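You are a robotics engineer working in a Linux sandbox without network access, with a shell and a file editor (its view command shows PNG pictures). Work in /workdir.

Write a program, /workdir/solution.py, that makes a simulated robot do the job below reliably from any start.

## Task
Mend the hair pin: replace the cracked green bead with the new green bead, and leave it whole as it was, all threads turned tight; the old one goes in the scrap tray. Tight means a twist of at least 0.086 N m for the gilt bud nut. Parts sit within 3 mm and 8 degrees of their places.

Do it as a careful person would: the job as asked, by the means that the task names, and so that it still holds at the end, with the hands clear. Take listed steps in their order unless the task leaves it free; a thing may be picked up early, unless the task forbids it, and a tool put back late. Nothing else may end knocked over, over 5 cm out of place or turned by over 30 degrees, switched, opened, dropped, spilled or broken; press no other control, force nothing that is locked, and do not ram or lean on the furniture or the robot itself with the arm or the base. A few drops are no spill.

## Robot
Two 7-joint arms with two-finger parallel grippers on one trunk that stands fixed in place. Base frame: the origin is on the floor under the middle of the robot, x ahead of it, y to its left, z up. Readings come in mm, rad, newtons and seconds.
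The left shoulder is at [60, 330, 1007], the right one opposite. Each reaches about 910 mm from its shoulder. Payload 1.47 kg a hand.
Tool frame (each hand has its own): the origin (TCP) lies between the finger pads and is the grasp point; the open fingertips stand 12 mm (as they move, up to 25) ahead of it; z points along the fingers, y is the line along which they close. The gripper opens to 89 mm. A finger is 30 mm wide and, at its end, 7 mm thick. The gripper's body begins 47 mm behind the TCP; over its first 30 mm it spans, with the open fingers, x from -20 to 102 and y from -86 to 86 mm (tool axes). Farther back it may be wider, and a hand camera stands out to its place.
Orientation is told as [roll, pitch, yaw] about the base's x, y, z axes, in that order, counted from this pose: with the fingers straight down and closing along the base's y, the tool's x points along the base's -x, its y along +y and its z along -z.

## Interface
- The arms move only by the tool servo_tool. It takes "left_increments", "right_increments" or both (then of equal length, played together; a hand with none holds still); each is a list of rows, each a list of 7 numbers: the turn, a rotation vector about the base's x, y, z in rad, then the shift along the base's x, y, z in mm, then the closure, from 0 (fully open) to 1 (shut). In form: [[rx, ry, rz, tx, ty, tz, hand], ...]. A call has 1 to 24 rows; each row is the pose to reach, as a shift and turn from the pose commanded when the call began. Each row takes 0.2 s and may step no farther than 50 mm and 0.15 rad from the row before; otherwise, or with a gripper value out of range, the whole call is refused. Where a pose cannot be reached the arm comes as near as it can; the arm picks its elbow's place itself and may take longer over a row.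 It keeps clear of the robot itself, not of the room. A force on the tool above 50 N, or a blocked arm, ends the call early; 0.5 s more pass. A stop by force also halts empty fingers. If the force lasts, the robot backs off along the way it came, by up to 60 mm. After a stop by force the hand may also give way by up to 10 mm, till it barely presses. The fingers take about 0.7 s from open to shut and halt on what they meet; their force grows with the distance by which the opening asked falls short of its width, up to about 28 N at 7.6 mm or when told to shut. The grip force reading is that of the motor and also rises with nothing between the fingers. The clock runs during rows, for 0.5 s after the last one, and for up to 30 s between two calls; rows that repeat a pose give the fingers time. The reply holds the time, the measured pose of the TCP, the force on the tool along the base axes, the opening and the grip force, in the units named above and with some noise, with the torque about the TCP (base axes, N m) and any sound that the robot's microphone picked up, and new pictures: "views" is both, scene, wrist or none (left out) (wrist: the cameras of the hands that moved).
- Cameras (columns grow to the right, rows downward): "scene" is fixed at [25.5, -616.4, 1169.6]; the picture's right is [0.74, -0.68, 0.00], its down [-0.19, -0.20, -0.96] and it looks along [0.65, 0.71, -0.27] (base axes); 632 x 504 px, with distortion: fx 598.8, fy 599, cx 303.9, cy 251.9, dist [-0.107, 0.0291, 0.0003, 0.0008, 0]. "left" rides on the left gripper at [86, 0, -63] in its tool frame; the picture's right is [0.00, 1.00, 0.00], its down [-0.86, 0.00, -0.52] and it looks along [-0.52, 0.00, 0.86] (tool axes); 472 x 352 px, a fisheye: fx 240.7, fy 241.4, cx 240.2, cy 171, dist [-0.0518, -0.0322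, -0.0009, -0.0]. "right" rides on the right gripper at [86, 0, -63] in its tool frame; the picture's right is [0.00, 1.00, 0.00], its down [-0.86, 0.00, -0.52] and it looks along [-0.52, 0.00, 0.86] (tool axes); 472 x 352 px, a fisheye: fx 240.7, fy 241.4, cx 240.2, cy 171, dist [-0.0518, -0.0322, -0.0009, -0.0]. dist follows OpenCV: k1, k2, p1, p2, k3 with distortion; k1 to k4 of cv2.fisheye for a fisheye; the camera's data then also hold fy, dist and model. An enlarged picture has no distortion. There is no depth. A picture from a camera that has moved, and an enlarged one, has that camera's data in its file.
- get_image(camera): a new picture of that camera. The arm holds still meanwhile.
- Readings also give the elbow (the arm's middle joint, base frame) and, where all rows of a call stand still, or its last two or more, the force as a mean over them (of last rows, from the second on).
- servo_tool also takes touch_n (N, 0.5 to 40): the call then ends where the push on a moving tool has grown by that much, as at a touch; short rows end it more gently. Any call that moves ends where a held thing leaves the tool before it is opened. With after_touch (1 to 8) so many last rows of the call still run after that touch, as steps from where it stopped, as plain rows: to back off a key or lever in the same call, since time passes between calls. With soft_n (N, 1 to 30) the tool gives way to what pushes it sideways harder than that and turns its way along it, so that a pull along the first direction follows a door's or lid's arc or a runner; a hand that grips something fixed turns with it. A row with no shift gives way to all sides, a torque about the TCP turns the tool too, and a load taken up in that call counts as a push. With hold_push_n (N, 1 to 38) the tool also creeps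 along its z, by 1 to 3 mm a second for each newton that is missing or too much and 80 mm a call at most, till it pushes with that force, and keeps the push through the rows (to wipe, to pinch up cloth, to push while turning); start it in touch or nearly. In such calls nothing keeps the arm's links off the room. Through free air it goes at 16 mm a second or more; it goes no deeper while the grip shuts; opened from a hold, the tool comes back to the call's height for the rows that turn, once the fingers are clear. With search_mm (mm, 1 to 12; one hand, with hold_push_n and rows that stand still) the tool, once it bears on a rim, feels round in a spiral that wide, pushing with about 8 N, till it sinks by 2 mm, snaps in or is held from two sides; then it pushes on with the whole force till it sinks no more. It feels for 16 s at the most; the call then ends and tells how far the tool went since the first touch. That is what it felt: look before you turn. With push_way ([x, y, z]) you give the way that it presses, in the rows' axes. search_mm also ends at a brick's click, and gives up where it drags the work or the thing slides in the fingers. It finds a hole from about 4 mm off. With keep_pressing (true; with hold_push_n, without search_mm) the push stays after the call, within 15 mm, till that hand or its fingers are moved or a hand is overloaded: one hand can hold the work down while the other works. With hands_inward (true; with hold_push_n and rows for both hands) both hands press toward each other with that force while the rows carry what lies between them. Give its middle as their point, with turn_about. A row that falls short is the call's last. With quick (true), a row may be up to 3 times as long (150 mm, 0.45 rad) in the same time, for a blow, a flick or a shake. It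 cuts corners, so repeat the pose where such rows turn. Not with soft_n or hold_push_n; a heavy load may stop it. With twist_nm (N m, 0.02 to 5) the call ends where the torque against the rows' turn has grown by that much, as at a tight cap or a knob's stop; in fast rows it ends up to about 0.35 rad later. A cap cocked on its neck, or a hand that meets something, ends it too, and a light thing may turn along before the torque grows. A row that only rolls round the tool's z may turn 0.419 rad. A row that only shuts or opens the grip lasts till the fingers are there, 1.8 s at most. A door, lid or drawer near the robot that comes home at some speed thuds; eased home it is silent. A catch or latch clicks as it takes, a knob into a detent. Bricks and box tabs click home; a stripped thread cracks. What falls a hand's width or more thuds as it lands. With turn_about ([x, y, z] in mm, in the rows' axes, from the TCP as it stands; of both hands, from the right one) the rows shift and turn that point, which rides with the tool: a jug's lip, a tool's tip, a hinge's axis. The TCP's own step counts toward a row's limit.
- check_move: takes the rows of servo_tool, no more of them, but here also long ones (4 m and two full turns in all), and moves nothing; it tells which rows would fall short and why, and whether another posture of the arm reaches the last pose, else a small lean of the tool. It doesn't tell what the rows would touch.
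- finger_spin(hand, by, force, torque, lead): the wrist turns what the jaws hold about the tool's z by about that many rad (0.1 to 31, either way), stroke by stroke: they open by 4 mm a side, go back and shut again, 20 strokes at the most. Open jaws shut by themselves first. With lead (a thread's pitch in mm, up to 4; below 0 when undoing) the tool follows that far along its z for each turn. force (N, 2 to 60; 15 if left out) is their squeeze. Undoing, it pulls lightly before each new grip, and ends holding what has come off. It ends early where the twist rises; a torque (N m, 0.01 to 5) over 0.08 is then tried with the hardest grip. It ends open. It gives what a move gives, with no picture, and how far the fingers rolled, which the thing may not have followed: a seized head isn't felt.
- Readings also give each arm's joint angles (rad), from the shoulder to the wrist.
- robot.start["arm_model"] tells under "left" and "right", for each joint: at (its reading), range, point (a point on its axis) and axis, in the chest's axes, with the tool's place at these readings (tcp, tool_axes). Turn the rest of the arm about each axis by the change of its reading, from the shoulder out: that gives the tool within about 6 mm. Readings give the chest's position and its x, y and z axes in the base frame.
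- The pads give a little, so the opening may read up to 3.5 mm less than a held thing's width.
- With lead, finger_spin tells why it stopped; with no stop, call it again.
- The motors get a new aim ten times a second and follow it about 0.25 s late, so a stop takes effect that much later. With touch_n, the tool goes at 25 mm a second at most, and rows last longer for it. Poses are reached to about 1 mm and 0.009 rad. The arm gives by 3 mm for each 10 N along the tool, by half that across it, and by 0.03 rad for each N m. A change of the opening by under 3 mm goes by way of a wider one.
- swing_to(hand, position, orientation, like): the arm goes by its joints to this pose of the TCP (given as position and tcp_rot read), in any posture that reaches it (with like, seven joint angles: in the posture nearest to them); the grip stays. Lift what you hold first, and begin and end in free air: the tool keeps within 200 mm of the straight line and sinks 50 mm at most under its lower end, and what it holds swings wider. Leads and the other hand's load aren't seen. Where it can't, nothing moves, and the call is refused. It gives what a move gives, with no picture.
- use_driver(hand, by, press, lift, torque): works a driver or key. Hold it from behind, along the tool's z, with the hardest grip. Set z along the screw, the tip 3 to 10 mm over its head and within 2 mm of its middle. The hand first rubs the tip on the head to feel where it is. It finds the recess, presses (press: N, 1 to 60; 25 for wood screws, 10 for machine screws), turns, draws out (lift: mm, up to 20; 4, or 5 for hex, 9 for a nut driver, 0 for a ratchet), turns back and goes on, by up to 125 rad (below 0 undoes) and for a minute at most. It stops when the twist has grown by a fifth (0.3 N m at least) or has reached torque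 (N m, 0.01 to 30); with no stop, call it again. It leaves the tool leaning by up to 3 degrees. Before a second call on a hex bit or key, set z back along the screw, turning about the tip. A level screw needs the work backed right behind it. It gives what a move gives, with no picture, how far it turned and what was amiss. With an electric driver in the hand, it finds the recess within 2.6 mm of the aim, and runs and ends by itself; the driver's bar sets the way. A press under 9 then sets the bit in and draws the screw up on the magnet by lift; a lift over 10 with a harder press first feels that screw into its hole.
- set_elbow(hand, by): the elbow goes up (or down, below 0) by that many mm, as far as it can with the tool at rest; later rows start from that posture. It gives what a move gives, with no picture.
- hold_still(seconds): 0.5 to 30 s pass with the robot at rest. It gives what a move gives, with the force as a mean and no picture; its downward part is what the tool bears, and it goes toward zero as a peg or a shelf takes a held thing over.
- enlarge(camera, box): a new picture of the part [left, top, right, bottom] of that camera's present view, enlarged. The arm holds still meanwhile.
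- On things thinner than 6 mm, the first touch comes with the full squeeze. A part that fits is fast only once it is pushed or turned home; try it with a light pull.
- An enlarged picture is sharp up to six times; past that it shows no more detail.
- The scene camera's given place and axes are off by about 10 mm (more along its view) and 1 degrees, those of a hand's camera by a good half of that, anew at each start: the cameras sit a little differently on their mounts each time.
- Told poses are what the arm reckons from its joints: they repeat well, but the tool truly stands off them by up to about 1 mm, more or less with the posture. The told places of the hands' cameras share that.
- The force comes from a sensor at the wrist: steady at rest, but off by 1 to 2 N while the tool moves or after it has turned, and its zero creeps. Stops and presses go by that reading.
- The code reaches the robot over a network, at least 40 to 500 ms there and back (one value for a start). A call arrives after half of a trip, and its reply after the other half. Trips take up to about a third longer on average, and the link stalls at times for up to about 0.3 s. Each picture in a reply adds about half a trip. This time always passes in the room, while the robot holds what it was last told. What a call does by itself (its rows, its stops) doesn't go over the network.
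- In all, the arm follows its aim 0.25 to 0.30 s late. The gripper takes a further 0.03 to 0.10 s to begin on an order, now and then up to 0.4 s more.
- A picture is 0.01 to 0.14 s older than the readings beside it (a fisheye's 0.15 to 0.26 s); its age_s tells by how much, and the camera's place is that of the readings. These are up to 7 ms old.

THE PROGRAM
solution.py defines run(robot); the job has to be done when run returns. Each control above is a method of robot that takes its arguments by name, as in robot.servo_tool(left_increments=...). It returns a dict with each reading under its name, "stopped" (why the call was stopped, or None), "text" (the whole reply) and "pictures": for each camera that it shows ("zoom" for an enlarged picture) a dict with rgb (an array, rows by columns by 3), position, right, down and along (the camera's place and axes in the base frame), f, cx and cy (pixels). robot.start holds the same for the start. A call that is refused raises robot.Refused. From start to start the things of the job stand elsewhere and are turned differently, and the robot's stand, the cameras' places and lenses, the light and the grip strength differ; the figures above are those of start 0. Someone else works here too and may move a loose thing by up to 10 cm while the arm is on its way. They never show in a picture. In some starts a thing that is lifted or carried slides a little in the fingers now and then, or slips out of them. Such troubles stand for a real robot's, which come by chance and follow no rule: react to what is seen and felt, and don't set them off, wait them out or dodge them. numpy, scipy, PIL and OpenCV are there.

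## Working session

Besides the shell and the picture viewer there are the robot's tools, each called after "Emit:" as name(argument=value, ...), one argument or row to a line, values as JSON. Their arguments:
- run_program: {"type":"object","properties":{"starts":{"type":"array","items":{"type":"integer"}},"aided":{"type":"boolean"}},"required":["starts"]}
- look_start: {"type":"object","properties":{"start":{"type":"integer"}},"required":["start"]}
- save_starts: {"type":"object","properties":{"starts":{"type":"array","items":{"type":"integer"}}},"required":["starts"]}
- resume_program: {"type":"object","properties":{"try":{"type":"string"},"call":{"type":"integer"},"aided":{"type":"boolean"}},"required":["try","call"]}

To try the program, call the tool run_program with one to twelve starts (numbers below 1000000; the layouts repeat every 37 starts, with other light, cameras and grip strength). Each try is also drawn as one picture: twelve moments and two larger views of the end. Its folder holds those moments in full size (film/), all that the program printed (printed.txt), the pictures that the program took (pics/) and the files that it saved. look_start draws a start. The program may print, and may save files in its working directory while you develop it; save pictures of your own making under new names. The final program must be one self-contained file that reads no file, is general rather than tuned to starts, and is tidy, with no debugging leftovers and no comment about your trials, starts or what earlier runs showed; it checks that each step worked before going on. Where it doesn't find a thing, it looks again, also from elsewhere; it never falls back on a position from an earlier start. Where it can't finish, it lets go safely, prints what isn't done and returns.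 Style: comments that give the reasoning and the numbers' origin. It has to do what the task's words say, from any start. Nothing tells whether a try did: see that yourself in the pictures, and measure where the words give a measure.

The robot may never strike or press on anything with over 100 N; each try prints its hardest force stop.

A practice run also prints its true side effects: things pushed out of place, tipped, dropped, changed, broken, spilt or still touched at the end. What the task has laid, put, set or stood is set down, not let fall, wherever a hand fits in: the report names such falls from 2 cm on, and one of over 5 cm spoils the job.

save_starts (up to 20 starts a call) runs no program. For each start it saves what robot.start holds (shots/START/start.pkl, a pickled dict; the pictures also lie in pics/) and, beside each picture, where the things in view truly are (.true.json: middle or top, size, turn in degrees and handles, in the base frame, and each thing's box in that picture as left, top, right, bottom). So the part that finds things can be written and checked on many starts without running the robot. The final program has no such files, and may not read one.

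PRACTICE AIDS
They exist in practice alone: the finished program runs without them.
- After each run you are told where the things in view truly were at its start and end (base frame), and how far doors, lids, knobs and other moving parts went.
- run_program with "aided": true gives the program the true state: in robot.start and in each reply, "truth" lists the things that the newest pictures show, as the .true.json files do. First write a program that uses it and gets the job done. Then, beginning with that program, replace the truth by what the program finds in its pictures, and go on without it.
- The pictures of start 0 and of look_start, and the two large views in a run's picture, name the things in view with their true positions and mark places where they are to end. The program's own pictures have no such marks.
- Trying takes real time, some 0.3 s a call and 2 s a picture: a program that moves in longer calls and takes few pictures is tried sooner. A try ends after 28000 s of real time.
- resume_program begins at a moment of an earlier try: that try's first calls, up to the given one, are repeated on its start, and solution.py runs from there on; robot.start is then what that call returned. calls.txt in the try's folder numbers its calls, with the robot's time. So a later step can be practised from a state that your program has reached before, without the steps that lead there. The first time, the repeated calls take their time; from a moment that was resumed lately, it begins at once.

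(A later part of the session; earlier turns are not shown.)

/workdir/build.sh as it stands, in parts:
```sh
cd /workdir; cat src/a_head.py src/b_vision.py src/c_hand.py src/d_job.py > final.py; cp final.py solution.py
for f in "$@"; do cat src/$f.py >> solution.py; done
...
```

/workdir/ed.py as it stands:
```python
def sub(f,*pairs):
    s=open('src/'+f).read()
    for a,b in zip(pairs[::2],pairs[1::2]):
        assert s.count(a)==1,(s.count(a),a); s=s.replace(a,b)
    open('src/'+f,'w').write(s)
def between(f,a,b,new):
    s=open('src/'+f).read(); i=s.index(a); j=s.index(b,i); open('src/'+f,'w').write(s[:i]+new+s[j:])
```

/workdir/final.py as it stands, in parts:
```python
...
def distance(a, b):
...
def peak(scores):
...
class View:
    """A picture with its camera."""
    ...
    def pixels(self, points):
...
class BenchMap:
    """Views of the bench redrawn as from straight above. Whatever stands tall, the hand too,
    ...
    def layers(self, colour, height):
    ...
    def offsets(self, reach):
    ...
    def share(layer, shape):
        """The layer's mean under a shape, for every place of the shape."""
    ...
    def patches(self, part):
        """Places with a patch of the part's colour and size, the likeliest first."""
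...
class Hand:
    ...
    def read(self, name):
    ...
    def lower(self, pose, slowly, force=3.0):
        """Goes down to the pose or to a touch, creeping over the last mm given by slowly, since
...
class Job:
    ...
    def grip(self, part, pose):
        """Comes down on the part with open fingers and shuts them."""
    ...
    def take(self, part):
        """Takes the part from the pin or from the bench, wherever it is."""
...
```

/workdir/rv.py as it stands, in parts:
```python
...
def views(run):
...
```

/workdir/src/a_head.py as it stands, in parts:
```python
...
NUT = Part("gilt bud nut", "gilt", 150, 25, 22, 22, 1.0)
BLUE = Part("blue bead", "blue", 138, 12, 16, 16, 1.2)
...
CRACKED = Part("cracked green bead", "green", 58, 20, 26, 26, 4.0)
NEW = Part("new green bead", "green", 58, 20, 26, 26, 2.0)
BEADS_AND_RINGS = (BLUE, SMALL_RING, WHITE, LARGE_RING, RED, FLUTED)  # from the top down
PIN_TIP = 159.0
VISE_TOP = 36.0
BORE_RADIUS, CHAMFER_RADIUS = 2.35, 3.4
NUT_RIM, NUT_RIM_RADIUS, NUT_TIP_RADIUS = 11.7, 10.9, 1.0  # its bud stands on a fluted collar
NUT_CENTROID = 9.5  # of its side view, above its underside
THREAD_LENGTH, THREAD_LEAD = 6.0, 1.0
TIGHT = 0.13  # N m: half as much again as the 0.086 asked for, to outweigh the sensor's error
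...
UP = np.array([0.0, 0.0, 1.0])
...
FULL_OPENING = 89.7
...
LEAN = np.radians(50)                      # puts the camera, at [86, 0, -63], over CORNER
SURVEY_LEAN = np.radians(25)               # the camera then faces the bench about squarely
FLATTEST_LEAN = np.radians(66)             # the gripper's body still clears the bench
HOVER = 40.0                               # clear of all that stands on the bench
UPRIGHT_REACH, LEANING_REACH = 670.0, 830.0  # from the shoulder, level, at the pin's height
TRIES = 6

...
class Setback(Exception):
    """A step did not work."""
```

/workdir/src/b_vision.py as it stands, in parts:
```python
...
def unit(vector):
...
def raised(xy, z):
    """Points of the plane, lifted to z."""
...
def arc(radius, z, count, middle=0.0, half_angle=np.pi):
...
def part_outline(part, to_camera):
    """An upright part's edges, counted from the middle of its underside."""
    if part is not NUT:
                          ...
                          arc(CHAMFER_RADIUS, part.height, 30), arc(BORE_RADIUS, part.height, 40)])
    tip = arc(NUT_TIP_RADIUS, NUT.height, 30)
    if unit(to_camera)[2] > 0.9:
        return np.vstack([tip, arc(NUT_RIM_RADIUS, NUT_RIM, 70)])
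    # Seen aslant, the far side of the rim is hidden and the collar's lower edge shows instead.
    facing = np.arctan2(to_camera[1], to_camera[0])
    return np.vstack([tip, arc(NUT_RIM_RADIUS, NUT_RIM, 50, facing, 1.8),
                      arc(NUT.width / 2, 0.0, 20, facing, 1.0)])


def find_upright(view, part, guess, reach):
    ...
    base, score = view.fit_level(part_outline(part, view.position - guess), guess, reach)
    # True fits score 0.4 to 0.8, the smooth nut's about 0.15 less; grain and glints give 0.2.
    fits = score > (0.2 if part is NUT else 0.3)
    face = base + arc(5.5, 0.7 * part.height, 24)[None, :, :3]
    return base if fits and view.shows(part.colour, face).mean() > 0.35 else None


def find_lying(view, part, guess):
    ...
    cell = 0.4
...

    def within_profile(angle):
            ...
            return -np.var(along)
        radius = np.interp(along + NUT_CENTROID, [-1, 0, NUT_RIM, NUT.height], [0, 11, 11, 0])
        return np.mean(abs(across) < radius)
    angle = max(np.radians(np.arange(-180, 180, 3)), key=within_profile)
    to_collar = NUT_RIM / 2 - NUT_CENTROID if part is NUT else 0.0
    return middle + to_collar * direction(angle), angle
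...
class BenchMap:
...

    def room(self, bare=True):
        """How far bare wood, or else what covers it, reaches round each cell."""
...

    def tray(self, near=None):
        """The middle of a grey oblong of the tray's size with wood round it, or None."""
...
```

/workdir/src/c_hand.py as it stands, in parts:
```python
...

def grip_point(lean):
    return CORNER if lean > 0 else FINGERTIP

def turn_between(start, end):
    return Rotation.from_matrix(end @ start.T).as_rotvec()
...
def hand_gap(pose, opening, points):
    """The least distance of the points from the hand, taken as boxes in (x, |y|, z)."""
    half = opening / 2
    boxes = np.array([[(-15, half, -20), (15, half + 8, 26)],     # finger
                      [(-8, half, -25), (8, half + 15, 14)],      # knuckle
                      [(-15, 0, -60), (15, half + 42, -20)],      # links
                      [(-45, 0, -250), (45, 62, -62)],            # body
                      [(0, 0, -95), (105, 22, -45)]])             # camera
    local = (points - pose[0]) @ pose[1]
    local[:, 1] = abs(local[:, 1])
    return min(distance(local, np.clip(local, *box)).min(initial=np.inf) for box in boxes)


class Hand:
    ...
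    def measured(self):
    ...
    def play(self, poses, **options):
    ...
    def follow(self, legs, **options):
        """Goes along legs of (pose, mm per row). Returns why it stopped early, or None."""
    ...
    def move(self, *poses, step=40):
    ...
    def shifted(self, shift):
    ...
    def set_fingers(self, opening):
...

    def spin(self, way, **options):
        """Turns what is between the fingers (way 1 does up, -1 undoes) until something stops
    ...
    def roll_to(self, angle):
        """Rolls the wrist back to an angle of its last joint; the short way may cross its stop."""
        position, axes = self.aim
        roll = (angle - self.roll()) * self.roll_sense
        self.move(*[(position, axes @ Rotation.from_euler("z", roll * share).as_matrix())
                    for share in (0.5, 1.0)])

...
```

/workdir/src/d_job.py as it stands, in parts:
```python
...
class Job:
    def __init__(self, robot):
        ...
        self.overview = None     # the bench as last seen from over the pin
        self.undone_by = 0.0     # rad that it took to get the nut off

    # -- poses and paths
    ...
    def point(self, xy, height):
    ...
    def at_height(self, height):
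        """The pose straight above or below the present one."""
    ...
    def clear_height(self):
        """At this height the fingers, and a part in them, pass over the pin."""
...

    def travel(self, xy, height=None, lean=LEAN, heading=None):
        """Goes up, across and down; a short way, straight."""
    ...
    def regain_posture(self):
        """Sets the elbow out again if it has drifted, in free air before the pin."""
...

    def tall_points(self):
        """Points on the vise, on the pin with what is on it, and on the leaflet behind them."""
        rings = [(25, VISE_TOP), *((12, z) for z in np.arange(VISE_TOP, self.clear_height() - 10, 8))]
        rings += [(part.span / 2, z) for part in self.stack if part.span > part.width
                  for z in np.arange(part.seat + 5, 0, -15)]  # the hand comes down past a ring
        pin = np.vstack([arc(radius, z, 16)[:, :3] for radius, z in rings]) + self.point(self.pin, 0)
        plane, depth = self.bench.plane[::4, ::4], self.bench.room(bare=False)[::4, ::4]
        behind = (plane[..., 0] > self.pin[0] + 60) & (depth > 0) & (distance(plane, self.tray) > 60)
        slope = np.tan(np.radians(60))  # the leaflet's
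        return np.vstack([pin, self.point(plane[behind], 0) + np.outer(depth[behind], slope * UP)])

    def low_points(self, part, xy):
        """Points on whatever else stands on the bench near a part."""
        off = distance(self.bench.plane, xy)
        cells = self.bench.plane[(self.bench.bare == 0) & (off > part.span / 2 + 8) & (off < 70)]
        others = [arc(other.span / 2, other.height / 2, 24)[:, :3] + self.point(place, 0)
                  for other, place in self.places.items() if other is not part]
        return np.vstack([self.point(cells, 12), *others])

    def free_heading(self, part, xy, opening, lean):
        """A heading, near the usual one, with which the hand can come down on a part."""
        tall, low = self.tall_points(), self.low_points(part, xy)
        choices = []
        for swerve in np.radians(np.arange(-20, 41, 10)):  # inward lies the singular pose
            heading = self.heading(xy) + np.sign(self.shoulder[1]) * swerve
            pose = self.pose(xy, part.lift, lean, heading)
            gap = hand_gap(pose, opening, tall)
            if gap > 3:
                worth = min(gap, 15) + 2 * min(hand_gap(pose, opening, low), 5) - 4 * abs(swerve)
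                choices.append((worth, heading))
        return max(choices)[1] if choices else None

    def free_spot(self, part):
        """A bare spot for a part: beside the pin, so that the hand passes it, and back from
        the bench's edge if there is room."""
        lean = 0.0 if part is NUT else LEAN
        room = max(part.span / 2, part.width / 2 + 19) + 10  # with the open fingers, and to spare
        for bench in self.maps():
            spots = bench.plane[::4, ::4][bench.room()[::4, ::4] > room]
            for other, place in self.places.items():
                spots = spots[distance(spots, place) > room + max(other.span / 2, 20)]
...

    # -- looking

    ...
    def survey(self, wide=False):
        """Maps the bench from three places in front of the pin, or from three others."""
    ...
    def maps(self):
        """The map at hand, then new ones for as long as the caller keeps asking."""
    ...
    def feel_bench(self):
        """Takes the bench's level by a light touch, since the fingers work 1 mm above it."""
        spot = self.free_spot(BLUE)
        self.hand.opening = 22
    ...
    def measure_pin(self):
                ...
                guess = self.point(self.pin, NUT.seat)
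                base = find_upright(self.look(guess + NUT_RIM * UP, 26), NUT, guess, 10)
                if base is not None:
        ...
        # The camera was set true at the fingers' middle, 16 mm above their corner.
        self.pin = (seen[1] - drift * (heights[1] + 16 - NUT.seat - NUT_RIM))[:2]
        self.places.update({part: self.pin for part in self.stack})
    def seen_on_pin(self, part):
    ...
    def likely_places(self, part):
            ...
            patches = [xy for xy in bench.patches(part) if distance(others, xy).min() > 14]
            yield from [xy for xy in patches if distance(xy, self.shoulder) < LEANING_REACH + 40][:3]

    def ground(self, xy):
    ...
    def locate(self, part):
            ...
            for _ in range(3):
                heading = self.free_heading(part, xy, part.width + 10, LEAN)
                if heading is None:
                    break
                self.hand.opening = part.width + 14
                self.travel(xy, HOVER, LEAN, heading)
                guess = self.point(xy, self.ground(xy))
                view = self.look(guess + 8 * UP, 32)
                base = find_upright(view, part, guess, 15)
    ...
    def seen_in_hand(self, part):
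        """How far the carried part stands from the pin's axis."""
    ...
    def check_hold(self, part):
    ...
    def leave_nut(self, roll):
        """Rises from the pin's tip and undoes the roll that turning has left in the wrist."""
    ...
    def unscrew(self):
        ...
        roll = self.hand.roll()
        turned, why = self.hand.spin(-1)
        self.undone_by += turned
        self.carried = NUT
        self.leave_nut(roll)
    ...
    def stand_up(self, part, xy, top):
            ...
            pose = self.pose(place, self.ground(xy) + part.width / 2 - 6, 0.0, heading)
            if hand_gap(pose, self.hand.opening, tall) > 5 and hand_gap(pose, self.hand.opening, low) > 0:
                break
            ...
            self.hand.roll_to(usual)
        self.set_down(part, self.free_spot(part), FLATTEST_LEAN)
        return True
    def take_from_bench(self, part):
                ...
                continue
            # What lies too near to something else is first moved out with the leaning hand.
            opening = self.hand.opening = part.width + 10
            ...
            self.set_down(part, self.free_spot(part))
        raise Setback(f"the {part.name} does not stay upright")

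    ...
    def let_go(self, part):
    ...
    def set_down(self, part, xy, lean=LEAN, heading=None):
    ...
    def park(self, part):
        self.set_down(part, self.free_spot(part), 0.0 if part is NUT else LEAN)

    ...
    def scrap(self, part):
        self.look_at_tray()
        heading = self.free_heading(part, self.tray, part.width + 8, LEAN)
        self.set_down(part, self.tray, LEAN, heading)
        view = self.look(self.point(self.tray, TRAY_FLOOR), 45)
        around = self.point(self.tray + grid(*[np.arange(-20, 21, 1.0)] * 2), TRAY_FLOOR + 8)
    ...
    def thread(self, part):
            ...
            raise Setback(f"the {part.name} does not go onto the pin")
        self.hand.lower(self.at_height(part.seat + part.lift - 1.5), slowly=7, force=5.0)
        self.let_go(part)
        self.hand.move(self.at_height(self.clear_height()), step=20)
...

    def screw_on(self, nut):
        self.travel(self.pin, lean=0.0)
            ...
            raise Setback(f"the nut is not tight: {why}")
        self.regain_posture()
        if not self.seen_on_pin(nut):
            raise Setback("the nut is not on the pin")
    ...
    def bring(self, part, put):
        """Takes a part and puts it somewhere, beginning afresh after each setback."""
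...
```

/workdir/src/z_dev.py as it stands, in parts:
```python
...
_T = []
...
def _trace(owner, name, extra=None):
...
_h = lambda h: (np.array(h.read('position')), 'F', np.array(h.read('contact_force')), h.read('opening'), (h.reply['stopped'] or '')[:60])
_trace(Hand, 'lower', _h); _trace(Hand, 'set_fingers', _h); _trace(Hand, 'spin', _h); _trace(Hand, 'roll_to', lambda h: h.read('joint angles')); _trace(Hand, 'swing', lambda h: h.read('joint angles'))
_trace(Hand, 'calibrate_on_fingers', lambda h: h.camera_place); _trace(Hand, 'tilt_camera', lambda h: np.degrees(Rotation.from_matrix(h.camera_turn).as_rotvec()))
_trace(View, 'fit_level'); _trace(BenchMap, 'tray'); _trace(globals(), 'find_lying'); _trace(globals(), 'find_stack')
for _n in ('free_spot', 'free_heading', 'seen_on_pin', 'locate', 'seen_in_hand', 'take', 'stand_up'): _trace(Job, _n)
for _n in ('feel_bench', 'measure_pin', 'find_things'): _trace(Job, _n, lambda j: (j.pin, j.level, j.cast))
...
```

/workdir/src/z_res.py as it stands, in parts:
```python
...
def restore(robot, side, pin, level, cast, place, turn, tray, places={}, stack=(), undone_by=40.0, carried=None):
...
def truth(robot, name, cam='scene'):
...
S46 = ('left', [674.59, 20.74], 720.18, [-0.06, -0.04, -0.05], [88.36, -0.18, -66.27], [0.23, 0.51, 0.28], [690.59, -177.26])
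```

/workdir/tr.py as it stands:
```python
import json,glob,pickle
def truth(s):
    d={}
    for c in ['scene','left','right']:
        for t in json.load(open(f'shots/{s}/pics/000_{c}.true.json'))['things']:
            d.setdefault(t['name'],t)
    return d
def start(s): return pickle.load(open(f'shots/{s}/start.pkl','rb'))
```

Emit:
resume_program(
  try="009_start46",
  call=217,
)

```text
start 46: the program ran to its end; ended at 593 s after 11 calls; force stops 0; side effects: none; picture: runs/011_start46/film.png
truly, at the start (base frame, mm): gilt foot cup middle [675.0, 20.0, 773.0], turned -90.0 degrees; new green bead middle [673.0, 319.0, 730.0], turned -165.0 degrees; fluted gilt bead middle [675.0, 20.0, 803.0], turned -90.0 degrees; red bead middle [675.0, 20.0, 816.0], turned -90.0 degrees; large petal ring middle [675.0, 20.0, 829.0], turned -90.0 degrees; white bead middle [675.0, 20.0, 841.0], turned -90.0 degrees; small petal ring middle [675.0, 20.0, 852.0], turned -90.0 degrees; blue bead middle [675.0, 20.0, 864.0], turned -90.0 degrees; gilt bud nut middle [675.0, 20.0, 882.0], turned -90.0 degrees; cracked green bead middle [675.0, 20.0, 788.0], turned -90.0 degrees; pin scrap top [690.0, -180.0, 724.0], turned -90.0 degrees
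truly, at the end (base frame, mm): gilt foot cup middle [675.0, 20.0, 773.0], turned -89.0 degrees; new green bead middle [675.0, 20.0, 788.0], turned 159.0 degrees; fluted gilt bead middle [675.0, 20.0, 803.0], turned -86.0 degrees; red bead middle [675.0, 20.0, 816.0], turned -89.0 degrees; large petal ring middle [675.0, 20.0, 829.0], turned -90.0 degrees; white bead middle [675.0, 20.0, 841.0], turned -89.0 degrees; small petal ring middle [675.0, 20.0, 852.0], turned -89.0 degrees; blue bead middle [675.0, 20.0, 864.0], turned -90.0 degrees; gilt bud nut middle [627.0, 228.0, 732.0], turned -67.0 degrees; cracked green bead middle [691.0, -177.0, 734.0], turned -98.0 degrees; pin scrap top [690.0, -180.0, 724.0], turned -90.0 degrees; scrap tray middle [690.0, -180.0, 730.0], turned -90.0 degrees; hair pin leaflet middle [847.0, 25.0, 853.0], turned -91.0 degrees; vice screw bar middle [350.0, -625.0, 866.0], turned to 0.0 degrees (shut 0.0, open 200.0); steel wire spool middle [815.0, -275.0, 738.0], turned -90.0 degrees
truly, parts that move: vice screw bar turns from 0 (shut) to 200 (open) degrees: 0 at the start, 0 to 0 on the way, 0 at the end
```

```bash
cd /workdir && cat > t4.py <<'EOF'
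import pickle, cv2, numpy as np, final as F
ims=[]
for k,((p,R),z) in enumerate(pickle.load(open('runs/011_start46/grip.pkl','rb'))):
    v=F.View(z); s=np.arange(-120,120,0.4); zz=np.arange(-180,60,0.4)
    P=p+zz[:,None,None]*R[:,2]+s[None,:,None]*R[:,1-k]
    im=cv2.remap(v.rgb,v.pixels(P).astype(np.float32),None,1); im=np.uint8(255*(im/255.)**0.6)
    for q in range(0,600,50):
        im[q,::6]=(255,255,0); im[::6,q]=(255,255,0)
        cv2.putText(im,'%d'%round(s[q]),(q,12),0,0.35,(255,0,0)); cv2.putText(im,'%d'%round(zz[q]),(0,q),0,0.35,(255,0,0))
    ims.append(im)
cv2.imwrite('pics/gripsil.png',np.hstack(ims)[...,::-1])
EOF
python3 t4.py
```

```text
(no output)
```

View /workdir/pics/gripsil.png

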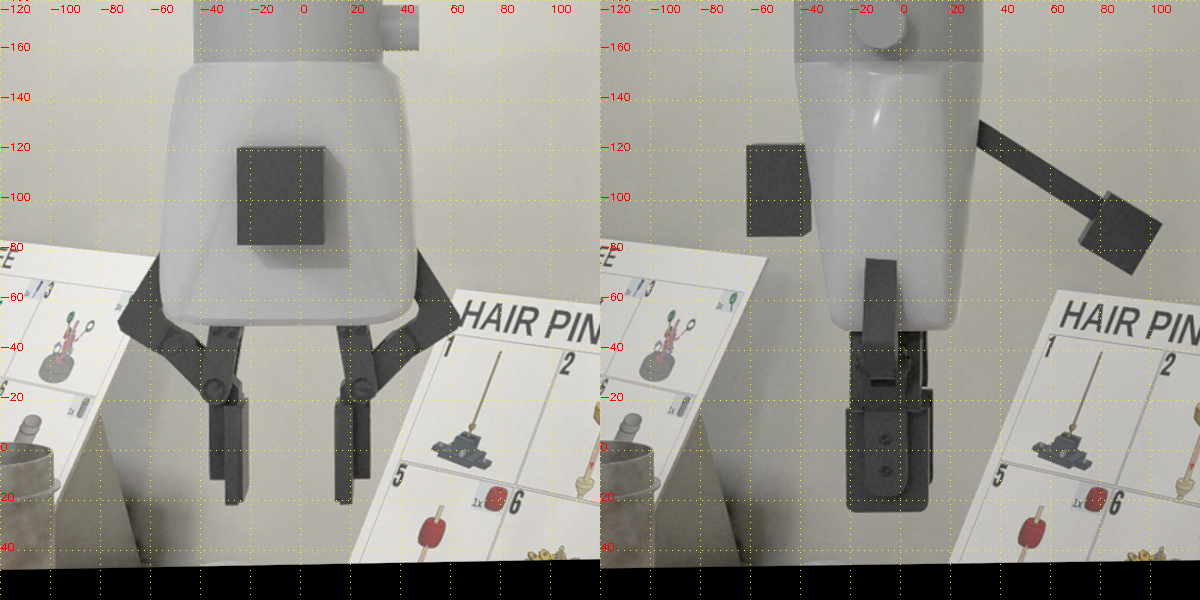

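```bash
cd /workdir && cat kin.py | head -50; python3 - <<'EOF'
import glob,re
for d in sorted(glob.glob('runs/00[89]_*')):
    L=[l for l in open(d+'/trace.txt').read().split('\n')]
    o=[]; want=False
    for l in L:
        if 'take(' in l and '->' in l: want=True; last=None
        if want and ' lower(' in l and '->' in l: last=float(l.split('-> ')[1].split()[0])
        if want and ('set_fingers' in l or 'spin' in l): o.append(last); want=False
    print(d[5:], ' '.join('%4.1f'%x if x is not None else ' -- ' for x in o[:16]))
import pickle,numpy as np
m=pickle.load(open('shots/0/start.pkl','rb'))['arm_model']['left']
for p,a in zip(m['point'],m['axis']): print(p,a)
print(m['tcp'])
EOF
```

```text
from lib1 import *
from tr import start
M=start(0)['arm_model']; CH=np.array([0,0,1007.])
TILT=np.radians(50); CORNER=np.array([-15,0,25.5])
def rod(a,t):
    K=np.array([[0,-a[2],a[1]],[a[2],0,-a[0]],[-a[1],a[0],0]]); return np.eye(3)+np.sin(t)*K+(1-np.cos(t))*K@K
def fk(q,side='left'):
    m=M[side]; R=np.eye(3); t=CH.copy(); P=[];A=[]
    for i in range(7):
        p=np.array(m['point'][i]);a=np.array(m['axis'][i]); P.append(R@p+t);A.append(R@a)
        r=rod(a,q[i]-m['at'][i]); t=t+R@(p-r@p); R=R@r
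    tcp=R@m['tcp']+t; P=np.array(P);A=np.array(A)
    return tcp,R@np.array(m['tool_axes']).T,np.vstack([np.cross(A,tcp-P).T/300,A.T]),P
def ik(p,R,q,side='left',n=40):
    q=np.array(q,float)
    for i in range(n):
        t,Q,J,_=fk(q,side); e=np.r_[(p-t)/300,Rot.from_matrix(R@Q.T).as_rotvec()]
        if np.abs(e).max()<3e-4: break
        d=J.T@np.linalg.solve(J@J.T+1e-3*np.eye(6),e); q+=d*min(1,.3/np.abs(d).max())
    return q,np.abs(e).max()
def path(q,p,R,side='left'):
    t,Q,_,_=fk(q,side); v=Rot.from_matrix(R@Q.T).as_rotvec(); n=int(max(np.linalg.norm(p-t)/20,np.linalg.norm(v)/.07))+1
    for i in range(1,n+1): q,e=ik(t+(p-t)*i/n,Rot.from_rotvec(v*i/n).as_matrix()@Q,q,side)
    return q,e
def at(xy,z,R): return np.array([xy[0],xy[1],z])-R@CORNER
if __name__=='__main__':
    np.set_printoptions(precision=2,suppress=True,linewidth=150)
    R=tool(np.radians(-20),TILT)
    q=np.array([-0.951, -0.831, 1.442, 2.22, 1.454, 0.445, -0.723])
    for dy in (190,-190,0): q,e=path(q,at([525,20+dy],925,R),R); print(q)
    q=np.array([0.976, 0.059, -0.527, 2.192, -1.08, 0.065, 1.164])
    for dy in (170,-170,0): q,e=path(q,at([545,20+dy],925,R),R); print(q)
    for seed in ([.3,.7,.6,1.8,-1.6,.7,1.5],[0,.9,1,1.8,-1.6,.7,1.0]):
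      for off in (10,20):
        print('seed',seed,'off',off)
        for xy in ([675,20],[675,120],[690,-180],[560,0],[560,330],[690,330]):
          for z,t in ((721,TILT),(905,TILT))+(((885,0),) if xy[0]==675 else ()):
            h=np.arctan2(xy[1]-330,xy[0]-60)+np.radians(off); R=tool(h,t)
            q,e=ik(at(xy,z,R) if t else np.array([*xy,910]),R,seed); P=fk(q)[3]; print(xy,z,round(np.degrees(h)),q,'%.3f'%e,P[3].round(),P[5].round())
008_start37  -- 
008_start38  5.0  3.0  3.1  3.2  3.0  2.9  2.4  2.5  1.2  1.2  1.5  1.4  0.9  0.9  0.7  5.5
008_start39  4.8  3.1  2.9  3.4  2.6  3.6  3.0  2.8  1.5  1.4  1.1  1.8  0.8  1.1  0.6  4.4
008_start62  4.7  3.5  3.6  3.3  3.5  2.6  2.7  3.0  2.1  1.9  1.4  1.7 35.9  1.1  1.5
009_start37  2.3  3.0  2.5  3.0  3.5  2.7  3.2  2.4
009_start40  3.8  3.6  3.4  3.1  3.5  2.9  3.1  3.5  1.2  1.8  1.5  1.2  1.3  1.1  0.7  7.2
009_start41  1.8  2.9  3.6  3.4  3.2  2.9  3.1  2.7  1.5  1.0  1.2  1.1  1.2  1.2  1.2  4.4
009_start42  2.0  2.9  2.7  3.4  3.4  2.9  3.1  3.1  1.6  1.6  1.2  1.5  1.5  1.1  1.2  6.4
009_start43  2.3  3.1  3.3  -- 
009_start44  3.1  2.1  3.3  3.2  3.2  3.4  2.7  3.4  1.6  1.9  2.2  1.8  1.1  1.2  1.4  4.1
009_start45  4.5  2.9  3.3  3.3  3.3  3.2  2.6  2.8  1.4  1.7  1.4 22.1 36.3  1.2  0.4  7.3
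009_start46  2.7  3.6  3.2  3.0  2.9  2.8  2.7  2.4  1.2  1.8  1.7  1.9  0.6  0.9  1.2  5.6
009_start47  3.0  3.5  3.1  2.7  2.6  3.3  2.8  3.0  1.2  0.7  1.5  1.6  0.8  1.3  1.3  6.2
009_start48  2.4  2.6  2.9  2.7  3.5  2.7  3.2  2.8  1.2 38.2  1.3  1.6  1.3  1.5  1.1  4.4
[60.0, 330.0, 0.0] [0.0, 0.0, -1.0]
[60.0, 330.0, 0.0] [0.7715, 0.6362, 0.0]
[7.2, 394.1, 281.0] [0.1804, -0.2187, -0.959]
[47.1, 363.3, 295.5] [0.6236, 0.7794, -0.0605]
[317.3, 153.2, 374.1] [-0.7809, 0.6246, -0.0035]
[317.3, 153.2, 374.1] [0.6246, 0.7809, 0.0005]
[376.7, 105.7, 277.2] [-0.0011, 0.0002, 1.0]
[376.9, 105.6, 127.4]
```

```bash
cd /workdir && grep -h -B3 -A1 " lower(.*-> \(35.9\|22.1\|36.[23]\|38.[12]\|35.8\|22.0\)" runs/00[89]*/trace.txt | grep -v fit_level | sed 's/stopped in.*//' | cut -c1-150; grep -h "F \[" runs/009*/trace.txt | grep lower | sed 's/.*F \[//; s/\].*//' | python3 -c "
import sys,numpy as np
a=np.array([eval(l) for l in sys.stdin]); print(np.percentile(np.hypot(a[:,0],a[:,1]),[50,90,99,100]))"
```

```text
164 534s seen_in_hand(white bead) -> [-1.1, -0.57] 
166 540s lower(([666.6, -80.79, 899.32] <a>)) -> 0.58 ([666.4, -80.4, 899.9] F [-0.2, -0.2, 0.4] 16.80 
167 541s lower(([666.4, -80.4, 863.84] <a>)) -> 35.86 ([666.4, -80.4, 899.7] F [-0.2, -0.2, -0.2] 16.80 
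168 543s set_fingers(25) -> None ([666.4, -80.3, 900.0] F [0.0, -0.2, -0.2] 24.70 )
--
229 584s seen_in_hand(large petal ring) -> [0.53, -0.55] 
231 589s lower(([664.82, 120.13, 900.76] <a>)) -> 0.94 ([664.4, 119.8, 901.7] F [-0.3, -0.5, 0.6] 14.10 )
232 591s lower(([664.73, 120.06, 854.26] <a>)) -> 22.14 ([664.5, 119.6, 876.4] F [-0.2, -1.1, -0.2] 14.10 
233 592s set_fingers(22) -> None ([664.6, 120.6, 876.2] F [-0.3, 0.0, -0.2] 22.00 )
--
246 613s seen_in_hand(white bead) -> [-1.0, -0.27] 
248 618s lower(([666.39, 120.39, 896.96] <a>)) -> 0.84 ([666.1, 120.0, 897.8] F [-0.8, -0.5, 0.0] 16.70 
249 619s lower(([666.1, 120.0, 861.46] <a>)) -> 36.34 ([666.0, 120.0, 897.8] F [-0.6, -0.2, 0.5] 16.70 
250 620s set_fingers(25) -> None ([666.0, 120.0, 897.8] F [-0.2, 0.0, -0.1] 24.90 )
--
131 418s seen_in_hand(fluted gilt bead) -> [0.48, -0.21] 
133 423s lower(([664.14, 21.28, 898.02] <a>)) -> 0.08 ([664.5, 20.9, 898.1] F [0.5, -0.2, 0.0] 17.60 )
134 425s lower(([664.21, 21.2, 825.52] <a>)) -> 38.18 ([664.4, 20.8, 863.7] F [0.4, -0.8, -0.3] 17.60 
135 426s set_fingers(26) -> None ([664.3, 20.8, 863.6] F [0.3, 0.0, -0.3] 25.90 )
[0.3        0.80990484 3.04782119 3.44818793]
```

```bash
cd /workdir && cat > t5.py <<'EOF'
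import numpy as np, final as F, rv, cv2
V=dict(rv.views('009_start45')); print([n for n in V if 158<n<222])
ims=[]
for ns in ((162,164,166),(168,170,172)):
    b=F.BenchMap([V[n] for n in ns],np.array([675,120.5]),719)
    print(b.patches(F.LARGE_RING))
    for n in ns: ims.append(V[n].rgb)
    part=F.LARGE_RING
    outside = F.distance(b.offsets(part.span / 2 + 12), 0) - part.span / 2
    inner, outer = outside < -1, (outside > 3) & (outside < 11)
    i=F.peak(-F.distance(b.plane,[738.6,386.8]))
    print([(b.share(l,inner)[i].round(2),b.share(l,outer)[i].round(2)) for l in b.layers('gilt',5)], b.share(b.wood, outside < -part.span / 4)[i], b.share(b.wood,outer)[i])
cv2.imwrite('pics/r45.png',np.vstack([np.hstack(ims[:3]),np.hstack(ims[3:])])[...,::-1])
EOF
python3 t5.py; sed -n '/^160 /,/^220 .*locate/p' runs/009_start45/trace.txt | cut -c1-130 | head -12
```

```text
[160, 162, 164, 166, 168, 170, 172, 174, 176, 178, 180, 182, 184, 186, 188, 190, 192, 194, 196, 198, 200, 202, 204, 206, 208, 210, 212, 214, 216, 218, 220]
[[7.410e+02 3.945e+02]
 [6.810e+02 5.000e-01]
 [6.330e+02 3.025e+02]]
[(np.float32(0.74), np.float32(0.02)), (np.float32(0.76), np.float32(0.08)), (np.float32(0.75), np.float32(0.13))] 0.049638137 0.9132593
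[[7.410e+02 3.925e+02]
 [6.810e+02 5.000e-01]
 [6.310e+02 3.025e+02]]
[(np.float32(0.73), np.float32(0.0)), (np.float32(0.79), np.float32(0.06)), (np.float32(0.72), np.float32(0.14))] 0.048592634 0.9896581
160 480s fit_level(<a> [677.85, 336.77, 718.88] 15) -> ([686.94, 328.93, 718.88] 0.08) 
160 480s find_lying(large petal ring [677.85, 336.77, 718.88]) -> None 
166 487s free_heading(large petal ring [739.5, 394.69] 24 0.87) -> None 
172 497s free_heading(large petal ring [741.5, 392.69] 24 0.87) -> None 
172 497s locate(large petal ring) RAISED the large petal ring is not to be found
172 497s take(large petal ring) RAISED the large petal ring is not to be found
172 497s free_heading(large petal ring [677.85, 336.77] 24 0.87) -> 0.39 
174 502s fit_level(<a> [677.85, 336.77, 718.88] 15) -> ([686.34, 329.13, 718.88] 0.09) 
174 502s find_lying(large petal ring [677.85, 336.77, 718.88]) -> None 
180 509s free_heading(large petal ring [741.5, 392.69] 24 0.87) -> None 
186 517s free_heading(large petal ring [739.5, 392.69] 24 0.87) -> None 
186 517s locate(large petal ring) RAISED the large petal ring is not to be found
```

View /workdir/pics/r45.png

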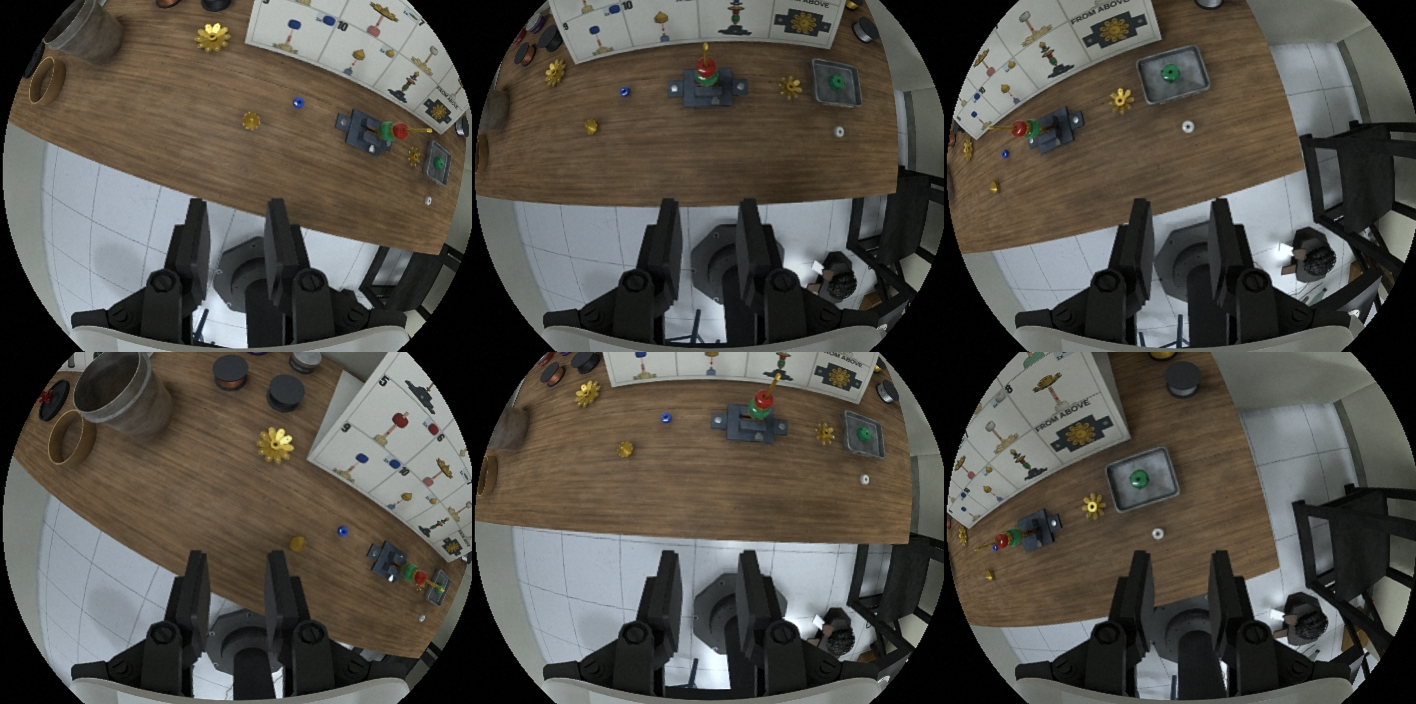

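```bash
cd /workdir && cp -r src src_v2 && cat > p1.py <<'EOF'
from ed import *
sub('a_head.py',
'''NUT_RIM, NUT_RIM_RADIUS, NUT_TIP_RADIUS = 11.7, 10.9, 1.0  # its bud stands on a fluted collar
NUT_CENTROID = 9.5  # of its side view, above its underside
''','''COLLAR_FOOT, COLLAR_RIM = 3.2, 12.0  # the nut's bud stands on a fluted collar
NUT_PROFILE = ([-0.1, 0, COLLAR_FOOT, COLLAR_RIM, 21.5, 25], [0, 5, 11, 11, 3, 1])  # heights, radii
NUT_CENTROID = 10.0  # of its side view, above its underside
''',
'''UPRIGHT_REACH, LEANING_REACH = 670.0, 830.0  # from the shoulder, level, at the pin's height
''','''WRIST = np.array([0.0, 0.0, -247.0])       # tool frame
SHOULDER_HEIGHT, REACH = 1007.0, 690.0     # the wrist this far out leaves the elbow bent
''')
sub('b_vision.py',
'''    tip = arc(NUT_TIP_RADIUS, NUT.height, 30)
''','''    tip, radius = arc(NUT_PROFILE[1][-1], NUT.height, 30), NUT.width / 2 - 0.1
''',
'arc(NUT_RIM_RADIUS, NUT_RIM, 70)','arc(radius, COLLAR_RIM, 70)',
'''    return np.vstack([tip, arc(NUT_RIM_RADIUS, NUT_RIM, 50, facing, 1.8),
                      arc(NUT.width / 2, 0.0, 20, facing, 1.0)])''',
'''    return np.vstack([tip, arc(radius, COLLAR_RIM, 50, facing, 2.2),
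                      arc(radius, COLLAR_FOOT, 30, facing, 1.0)])''',
'''    # True fits score 0.4 to 0.8, the smooth nut's about 0.15 less; grain and glints give 0.2.
    fits = score > (0.2 if part is NUT else 0.3)
    face = base + arc(5.5, 0.7 * part.height, 24)[None, :, :3]
    return base if fits and''','''    face = base + arc(5.5, 0.7 * part.height, 24)[None, :, :3]
    # True fits score 0.35 to 0.8; grain, glints or a part on its side give 0.25 at the most.
    return base if score > 0.29 and''',
'np.interp(along + NUT_CENTROID, [-1, 0, NUT_RIM, NUT.height], [0, 11, 11, 0])','np.interp(along + NUT_CENTROID, *NUT_PROFILE)',
'NUT_RIM / 2 - NUT_CENTROID','(COLLAR_FOOT + COLLAR_RIM) / 2 - NUT_CENTROID')
between('b_vision.py','    def room(self','    def tray(self','''    def depth(self, mask):
        """How far a mask reaches round each cell."""
        return cv2.distanceTransform(mask, cv2.DIST_L2, 5) * self.CELL

    def bulky(self):
        """Points on whatever is wider than the tray, taken to rise at the leaflet's 60 degrees."""
        disc = np.uint8(distance(self.offsets(42), 0) <= 42)
        depth = self.depth(cv2.morphologyEx(1 - self.bare, cv2.MORPH_OPEN, disc))[::4, ::4]
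        points = raised(self.plane[::4, ::4], self.level) + depth[..., None] * np.tan(np.pi / 3) * UP
        return points[depth > 0]

''')
between('c_hand.py','    boxes = np.array','    local = (points - pose','''    boxes = np.array([[(-15, half, -20), (15, half + 8, 26)],     # finger
                      [(-8, half, -20), (8, half + 15, 14)],      # its back
                      [(-15, half, -47), (15, half + 18, -18)],   # knuckle
                      [(-8, half, -47), (8, half + 33, -26)],     # links
                      [(-8, half, -78), (8, half + 51, -36)],
                      [(-38, 0, -250), (38, 52, -47)],            # body
                      [(-57, 0, -122), (0, 18, -82)],             # block on its back
                      [(0, 0, -130), (108, 20, -55)]])            # camera
''')
sub('c_hand.py','''    def spin(self, way''','''    def press_and_roll(self, angle):
        """Rolls the tool while it presses lightly, keeping the grip."""
        position, axes = self.aim
        self.play([(position, rolled(axes, share * angle)) for share in np.linspace(0, 1, 22)],
                  hold_push_n=4.0)
        self.aim = self.measured()

    def is_held_down(self):
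        """Tries with a light pull whether what the fingers hold is fast."""
        start = self.aim[0]
        self.follow([(self.shifted(12 * UP), 1.2)], touch_n=7.0)
        return self.measured()[0][2] - start[2] < 3

    def spin(self, way''',
'''        self.move(*[(position, axes @ Rotation.from_euler("z", roll * share).as_matrix())
                    for share in (0.5, 1.0)])''','''        self.move((position, rolled(axes, roll / 2)), (position, rolled(axes, roll)))''',
'''def turn_between(''','''def rolled(axes, angle):
    return axes @ Rotation.from_euler("z", angle).as_matrix()


def turn_between(''',
'Rolls the wrist back to an angle','Rolls the wrist to an angle')
sub('d_job.py',"        self.undone_by = 0.0     # rad that it took to get the nut off\n","",
"        turned, why = self.hand.spin(-1)\n        self.undone_by += turned\n","        _, why = self.hand.spin(-1)\n",
"guess + NUT_RIM * UP","guess + COLLAR_RIM * UP","NUT.seat - NUT_RIM","NUT.seat - COLLAR_RIM",
'''    def travel(self''','''    def reaches(self, xy, lean, heading=None):
        position, axes = self.pose(xy, self.clear_height(), lean, heading)
        return distance(position + axes @ WRIST, raised(self.shoulder, SHOULDER_HEIGHT)) < REACH

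    def travel(self''',
'''            yield from [xy for xy in patches if distance(xy, self.shoulder) < LEANING_REACH + 40][:3]''',
'''            yield from [xy for xy in patches if self.approach(part, xy)][:3]''',
'''                heading = self.free_heading(part, xy, part.width + 10, LEAN)
                if heading is None:
                    break
                self.hand.opening = part.width + 14
                self.travel(xy, HOVER, LEAN, heading)
''','''                self.hand.opening = part.width + 14
                way = self.approach(part, xy, [LEAN])
                self.travel(xy, *((HOVER, *way) if way else ()))  # from high up, if it is hemmed in
''',
'''        heading = self.free_heading(part, self.tray, part.width + 8, LEAN)
        self.set_down(part, self.tray, LEAN, heading)
''','''        self.set_down(part, self.tray, *self.approach(part, self.tray, [LEAN]))
''',
'''        self.set_down(part, self.free_spot(part), 0.0 if part is NUT else LEAN)''',
'''        self.set_down(part, self.free_spot(part, usual_lean(part)), usual_lean(part))''',
"spot = self.free_spot(BLUE)","spot = self.free_spot(BLUE, LEAN)",
"self.set_down(part, self.free_spot(part), FLATTEST_LEAN)","self.set_down(part, self.free_spot(part, 0.0), FLATTEST_LEAN)",
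'''            if hand_gap(pose, self.hand.opening, tall) > 5 and hand_gap(pose, self.hand.opening, low) > 0:''',
'''            gaps = [hand_gap(pose, self.hand.opening, points) for points in (tall, low)]
            if min(gaps) > 3 and self.reaches(place, 0.0):''',
'''        self.hand.lower(self.at_height(part.seat + part.lift - 1.5), slowly=7, force=5.0)
''','''        for force in (5.0, 7.0, 9.0, 12.0):  # the bore may rub on the way
            if self.hand.lower(self.at_height(part.seat + part.lift - 1.5), slowly=7, force=force) < 6:
                break
''')
sub('c_hand.py','''def grip_point(''','''def usual_lean(part):
    """The nut has to be held along the axis that the wrist turns about."""
    return 0.0 if part is NUT else LEAN


def grip_point(''')
between('d_job.py','    def tall_points','    # -- looking','''    def tall_points(self):
        """Points on the vise, on the pin with what is on it, and on the leaflet and its like."""
        # The hand comes from above, so each thing on the pin counts as a column down to the bench.
        columns = [(25, VISE_TOP), (13, NEW.seat), (BORE_RADIUS, PIN_TIP),
                   *((part.span / 2, part.seat + part.height) for part in self.stack)]
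        pin = [arc(radius, z, 16)[:, :3] + self.point(self.pin, 0)
               for radius, top in columns for z in np.arange(top, 0, -8)]
        bulky = self.bench.bulky()
        return np.vstack([*pin, bulky[bulky[:, 0] > self.pin[0] - 60]])  # nearer, it is the floor

    def low_points(self, part, xy):
        """Points on whatever else stands on the bench near a part."""
        off = distance(self.bench.plane, xy)
        cells = self.bench.plane[(self.bench.bare == 0) & (off > part.span / 2 + 8) & (off < 70)]
        others = [arc(other.span / 2, other.height / 2, 24)[:, :3] + self.point(place, 0)
                  for other, place in self.places.items() if other is not part]
        return np.vstack([self.point(cells, 15), *others])

    def approach(self, part, xy, leans=(LEAN, SURVEY_LEAN, 0.0)):
        """The lean and the heading, as near the usual ones as may be, with which the open hand
        can come down on a part; empty if there are none."""
        tall, low, opening = self.tall_points(), self.low_points(part, xy), part.width + 10
        choices = [(-np.inf, ())]
        for lean in leans:
            inmost = -20 if lean == LEAN else -100  # leaning fully, it would meet the singular pose
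            for swerve in np.radians(np.arange(inmost, 51, 10)):
                heading = self.heading(xy) + np.sign(self.shoulder[1]) * swerve
                pose = self.pose(xy, part.lift, lean, heading)
                gap = hand_gap(pose, opening, tall)
                if gap > 4 and self.reaches(xy, lean, heading):
                    # Room for the fingers counts most; another lean costs a second grip.
                    worth = 6 * min(hand_gap(pose, opening, low), 4) + min(gap, 15) - 4 * abs(swerve)
                    choices.append((worth - 12 * (lean != usual_lean(part)), (lean, heading)))
        return max(choices)[1]

    def free_spot(self, part, lean):
        """A bare spot for a part, where the hand can work at this lean: beside the pin, so that
        the hand passes it, and back from the bench's edge if there is room."""
        room = max(part.span / 2, part.width / 2 + 19) + 10  # with the open fingers, and to spare
        foremost = 10 if lean == LEAN else -40  # an upright hand's camera stands out toward the leaflet
        for bench in self.maps():
            spots = bench.plane[::4, ::4][bench.depth(bench.bare)[::4, ::4] > room]
            for other, place in self.places.items():
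                spots = spots[distance(spots, place) > room + max(other.span / 2, 20)]
            ahead, aside = (spots - self.pin).T
            spots = spots[(ahead < foremost) & (abs(aside) > 100)]
            cost = distance(spots, self.pin) + 2 * np.maximum(self.pin[0] - 60 - spots[:, 0], 0)
            tall = self.tall_points()
            for spot in spots[np.argsort(cost)]:
                if self.reaches(spot, lean) and hand_gap(self.pose(spot, 0, lean), part.width, tall) > 30:
                    return spot
        raise Setback(f"no room on the bench for the {part.name}")

''')
between('d_job.py','            # What lies too near to something else','        raise Setback(f"the {part.name} does not stay','''            way = self.approach(part, xy)
            if not way:
                raise Setback(f"the hand has no room to take the {part.name}")
            self.hand.opening = part.width + 10
            self.travel(xy, HOVER - 10, *way)
            self.grip(part, self.pose(xy, self.ground(xy) + part.lift, *way))
            if top is None and way[0] == usual_lean(part):
                return
            # What is hemmed in or far off is first moved to where any grip is possible.
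            self.set_down(part, self.free_spot(part, 0.0), way[0])
''')
between('d_job.py','    def screw_on','        self.regain_posture()\n        if not self.seen_on_pin(nut)','''    def start_thread(self, roll):
        """Turns the nut on without letting go, since it would tip off the pin if its thread had
        not caught. Half a turn in all; the turn back first helps it to settle over the pin."""
        for _ in range(3):
            self.hand.press_and_roll((roll - self.hand.roll()) * self.hand.roll_sense / 2 - 0.6)
            self.hand.press_and_roll((roll - self.hand.roll()) * self.hand.roll_sense - 1.2)
            self.hand.press_and_roll(3.0)
            self.check_hold(NUT)
            if self.hand.is_held_down():
                return
            self.hand.lower(self.at_height(NUT.seat + NUT.lift), slowly=25)
        raise Setback("the nut's thread does not catch")

    def screw_on(self, nut):
        self.travel(self.pin, lean=0.0)
        self.hand.move(self.hand.shifted(raised(-self.seen_in_hand(nut), 0.0)))
        self.hand.lower(self.at_height(nut.seat + nut.lift), slowly=25)
        self.check_hold(nut)
        roll = self.hand.roll()
        try:
            self.start_thread(roll)
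            turned, why = self.hand.spin(1, torque=TIGHT)
            self.let_go(nut)
            self.stack.insert(0, nut)
        finally:
            self.leave_nut(roll)
        # A nut that is cocked on its thread binds too, but more than two turns before it is down.
        if "torque" not in why or turned / (2 * np.pi) < THREAD_LENGTH / THREAD_LEAD - 2:
            raise Setback(f"the nut is not tight: {why}")
''')
sub('z_dev.py',"'free_heading'","'approach'","_trace(Hand, 'spin', _h);","_trace(Hand, 'spin', _h); _trace(Hand, 'press_and_roll', _h); _trace(Hand, 'is_held_down', _h);")
EOF
python3 p1.py && cat > src/x3.py <<'EOF'
def drop(j, part, xy, height, to=None, step=40, lean=None):
    h = j.hand; lean = usual_lean(part) if lean is None else lean
    j.travel(np.array(xy, float), height, lean)
    if to is None: h.set_fingers(part.width + 10)
    else:
        d = unit(np.array([*to, 0.])) * step; c = 1 - (part.width + 10) / FULL_OPENING
        h.reply = j.robot.servo_tool(left_increments=[[0, 0, 0, *map(float, d * (i + 1)), c if i else 1.0] for i in range(5)]); h.aim = h.measured(); h.opening = part.width + 10
    j.robot.hold_still(seconds=3)
    _T.append('DROP %s from %s %s %s: %s' % (part.name, xy, height, to, truth(j.robot, part.name, 'left') or truth(j.robot, part.name)))
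    j.let_go(part)
def _run(robot):
    j = restore(robot, *S46, stack=(*BEADS_AND_RINGS, NEW), carried=NUT, places={CRACKED: [691, -177]}); h = j.hand
    j.survey(); j.overview = j.bench
    drop(j, NUT, [620, 150], 100, lean=FLATTEST_LEAN)
    j.bring(NUT, j.park); _T.append(str(truth(robot, NUT.name, 'left')))
    for part in BEADS_AND_RINGS:
        try:
            j.take(part)
            drop(j, part, [660, 20], 171, to=[-0.1, 1])
            j.bring(part, j.park); _T.append(str(truth(robot, part.name, 'left')))
        except Setback as e: print('FAIL', e)
EOF
sh build.sh z_dev z_res x3
```

```text
1107 final.py
```

Emit:
resume_program(
  try="009_start46",
  call=217,
  aided=true,
)

```text
start 46: the program ran to its end; ended at 1270 s after 416 calls; force stops 1, the hardest at 50 N; side effects: pin white on the floor; picture: runs/012_start46/film.png
truly, at the start (base frame, mm): gilt foot cup middle [675.0, 20.0, 773.0], turned -90.0 degrees; new green bead middle [673.0, 319.0, 730.0], turned -165.0 degrees; fluted gilt bead middle [675.0, 20.0, 803.0], turned -90.0 degrees; red bead middle [675.0, 20.0, 816.0], turned -90.0 degrees; large petal ring middle [675.0, 20.0, 829.0], turned -90.0 degrees; white bead middle [675.0, 20.0, 841.0], turned -90.0 degrees; small petal ring middle [675.0, 20.0, 852.0], turned -90.0 degrees; blue bead middle [675.0, 20.0, 864.0], turned -90.0 degrees; gilt bud nut middle [675.0, 20.0, 882.0], turned -90.0 degrees; cracked green bead middle [675.0, 20.0, 788.0], turned -90.0 degrees; pin scrap top [690.0, -180.0, 724.0], turned -90.0 degrees
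truly, at the end (base frame, mm): gilt foot cup middle [675.0, 20.0, 773.0], turned -89.0 degrees; new green bead middle [675.0, 20.0, 788.0], turned 159.0 degrees; fluted gilt bead middle [676.0, 268.0, 725.0], turned 3.0 degrees; red bead middle [612.0, -203.0, 728.0], turned 132.0 degrees; large petal ring middle [613.0, -131.0, 725.0], turned -127.0 degrees; small petal ring middle [682.0, 167.0, 725.0], turned -81.0 degrees; blue bead middle [661.0, -99.0, 726.0], turned 68.0 degrees; gilt bud nut middle [616.0, 135.0, 732.0], turned -42.0 degrees; cracked green bead middle [691.0, -177.0, 734.0], turned -98.0 degrees; pin scrap top [690.0, -180.0, 724.0], turned -90.0 degrees; iron wire spool middle [815.0, 310.0, 738.0], turned -90.0 degrees; copper wire spool middle [810.0, 395.0, 738.0], turned -90.0 degrees; steel casting flask middle [714.0, 487.0, 795.0], turned -88.0 degrees; pumice tin middle [895.0, 310.0, 740.0], turned -90.0 degrees; polish tin middle [890.0, 390.0, 740.0], turned -90.0 degrees; hair pin leaflet middle [848.0, 25.0, 853.0], turned -91.0 degrees
truly, parts that move: vice screw bar turns from 0 (shut) to 200 (open) degrees: 0 at the start, 0 to 0 on the way, 0 at the end
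Trying again, as stopped in row 19 (left hand): the force on the tool passed its limit at 50 N (the readings are from after the stop); the commanded pose is now the measured one.
Trying again, as the white bead is not to be found.
Trying again, as the white bead is not to be found.
Trying again, as the white bead is not to be found.
Trying again, as the white bead is not to be found.
Trying again, as the white bead is not to be found.
Trying again, as the white bead is not to be found.
FAIL 6 tries with the white bead failed
```

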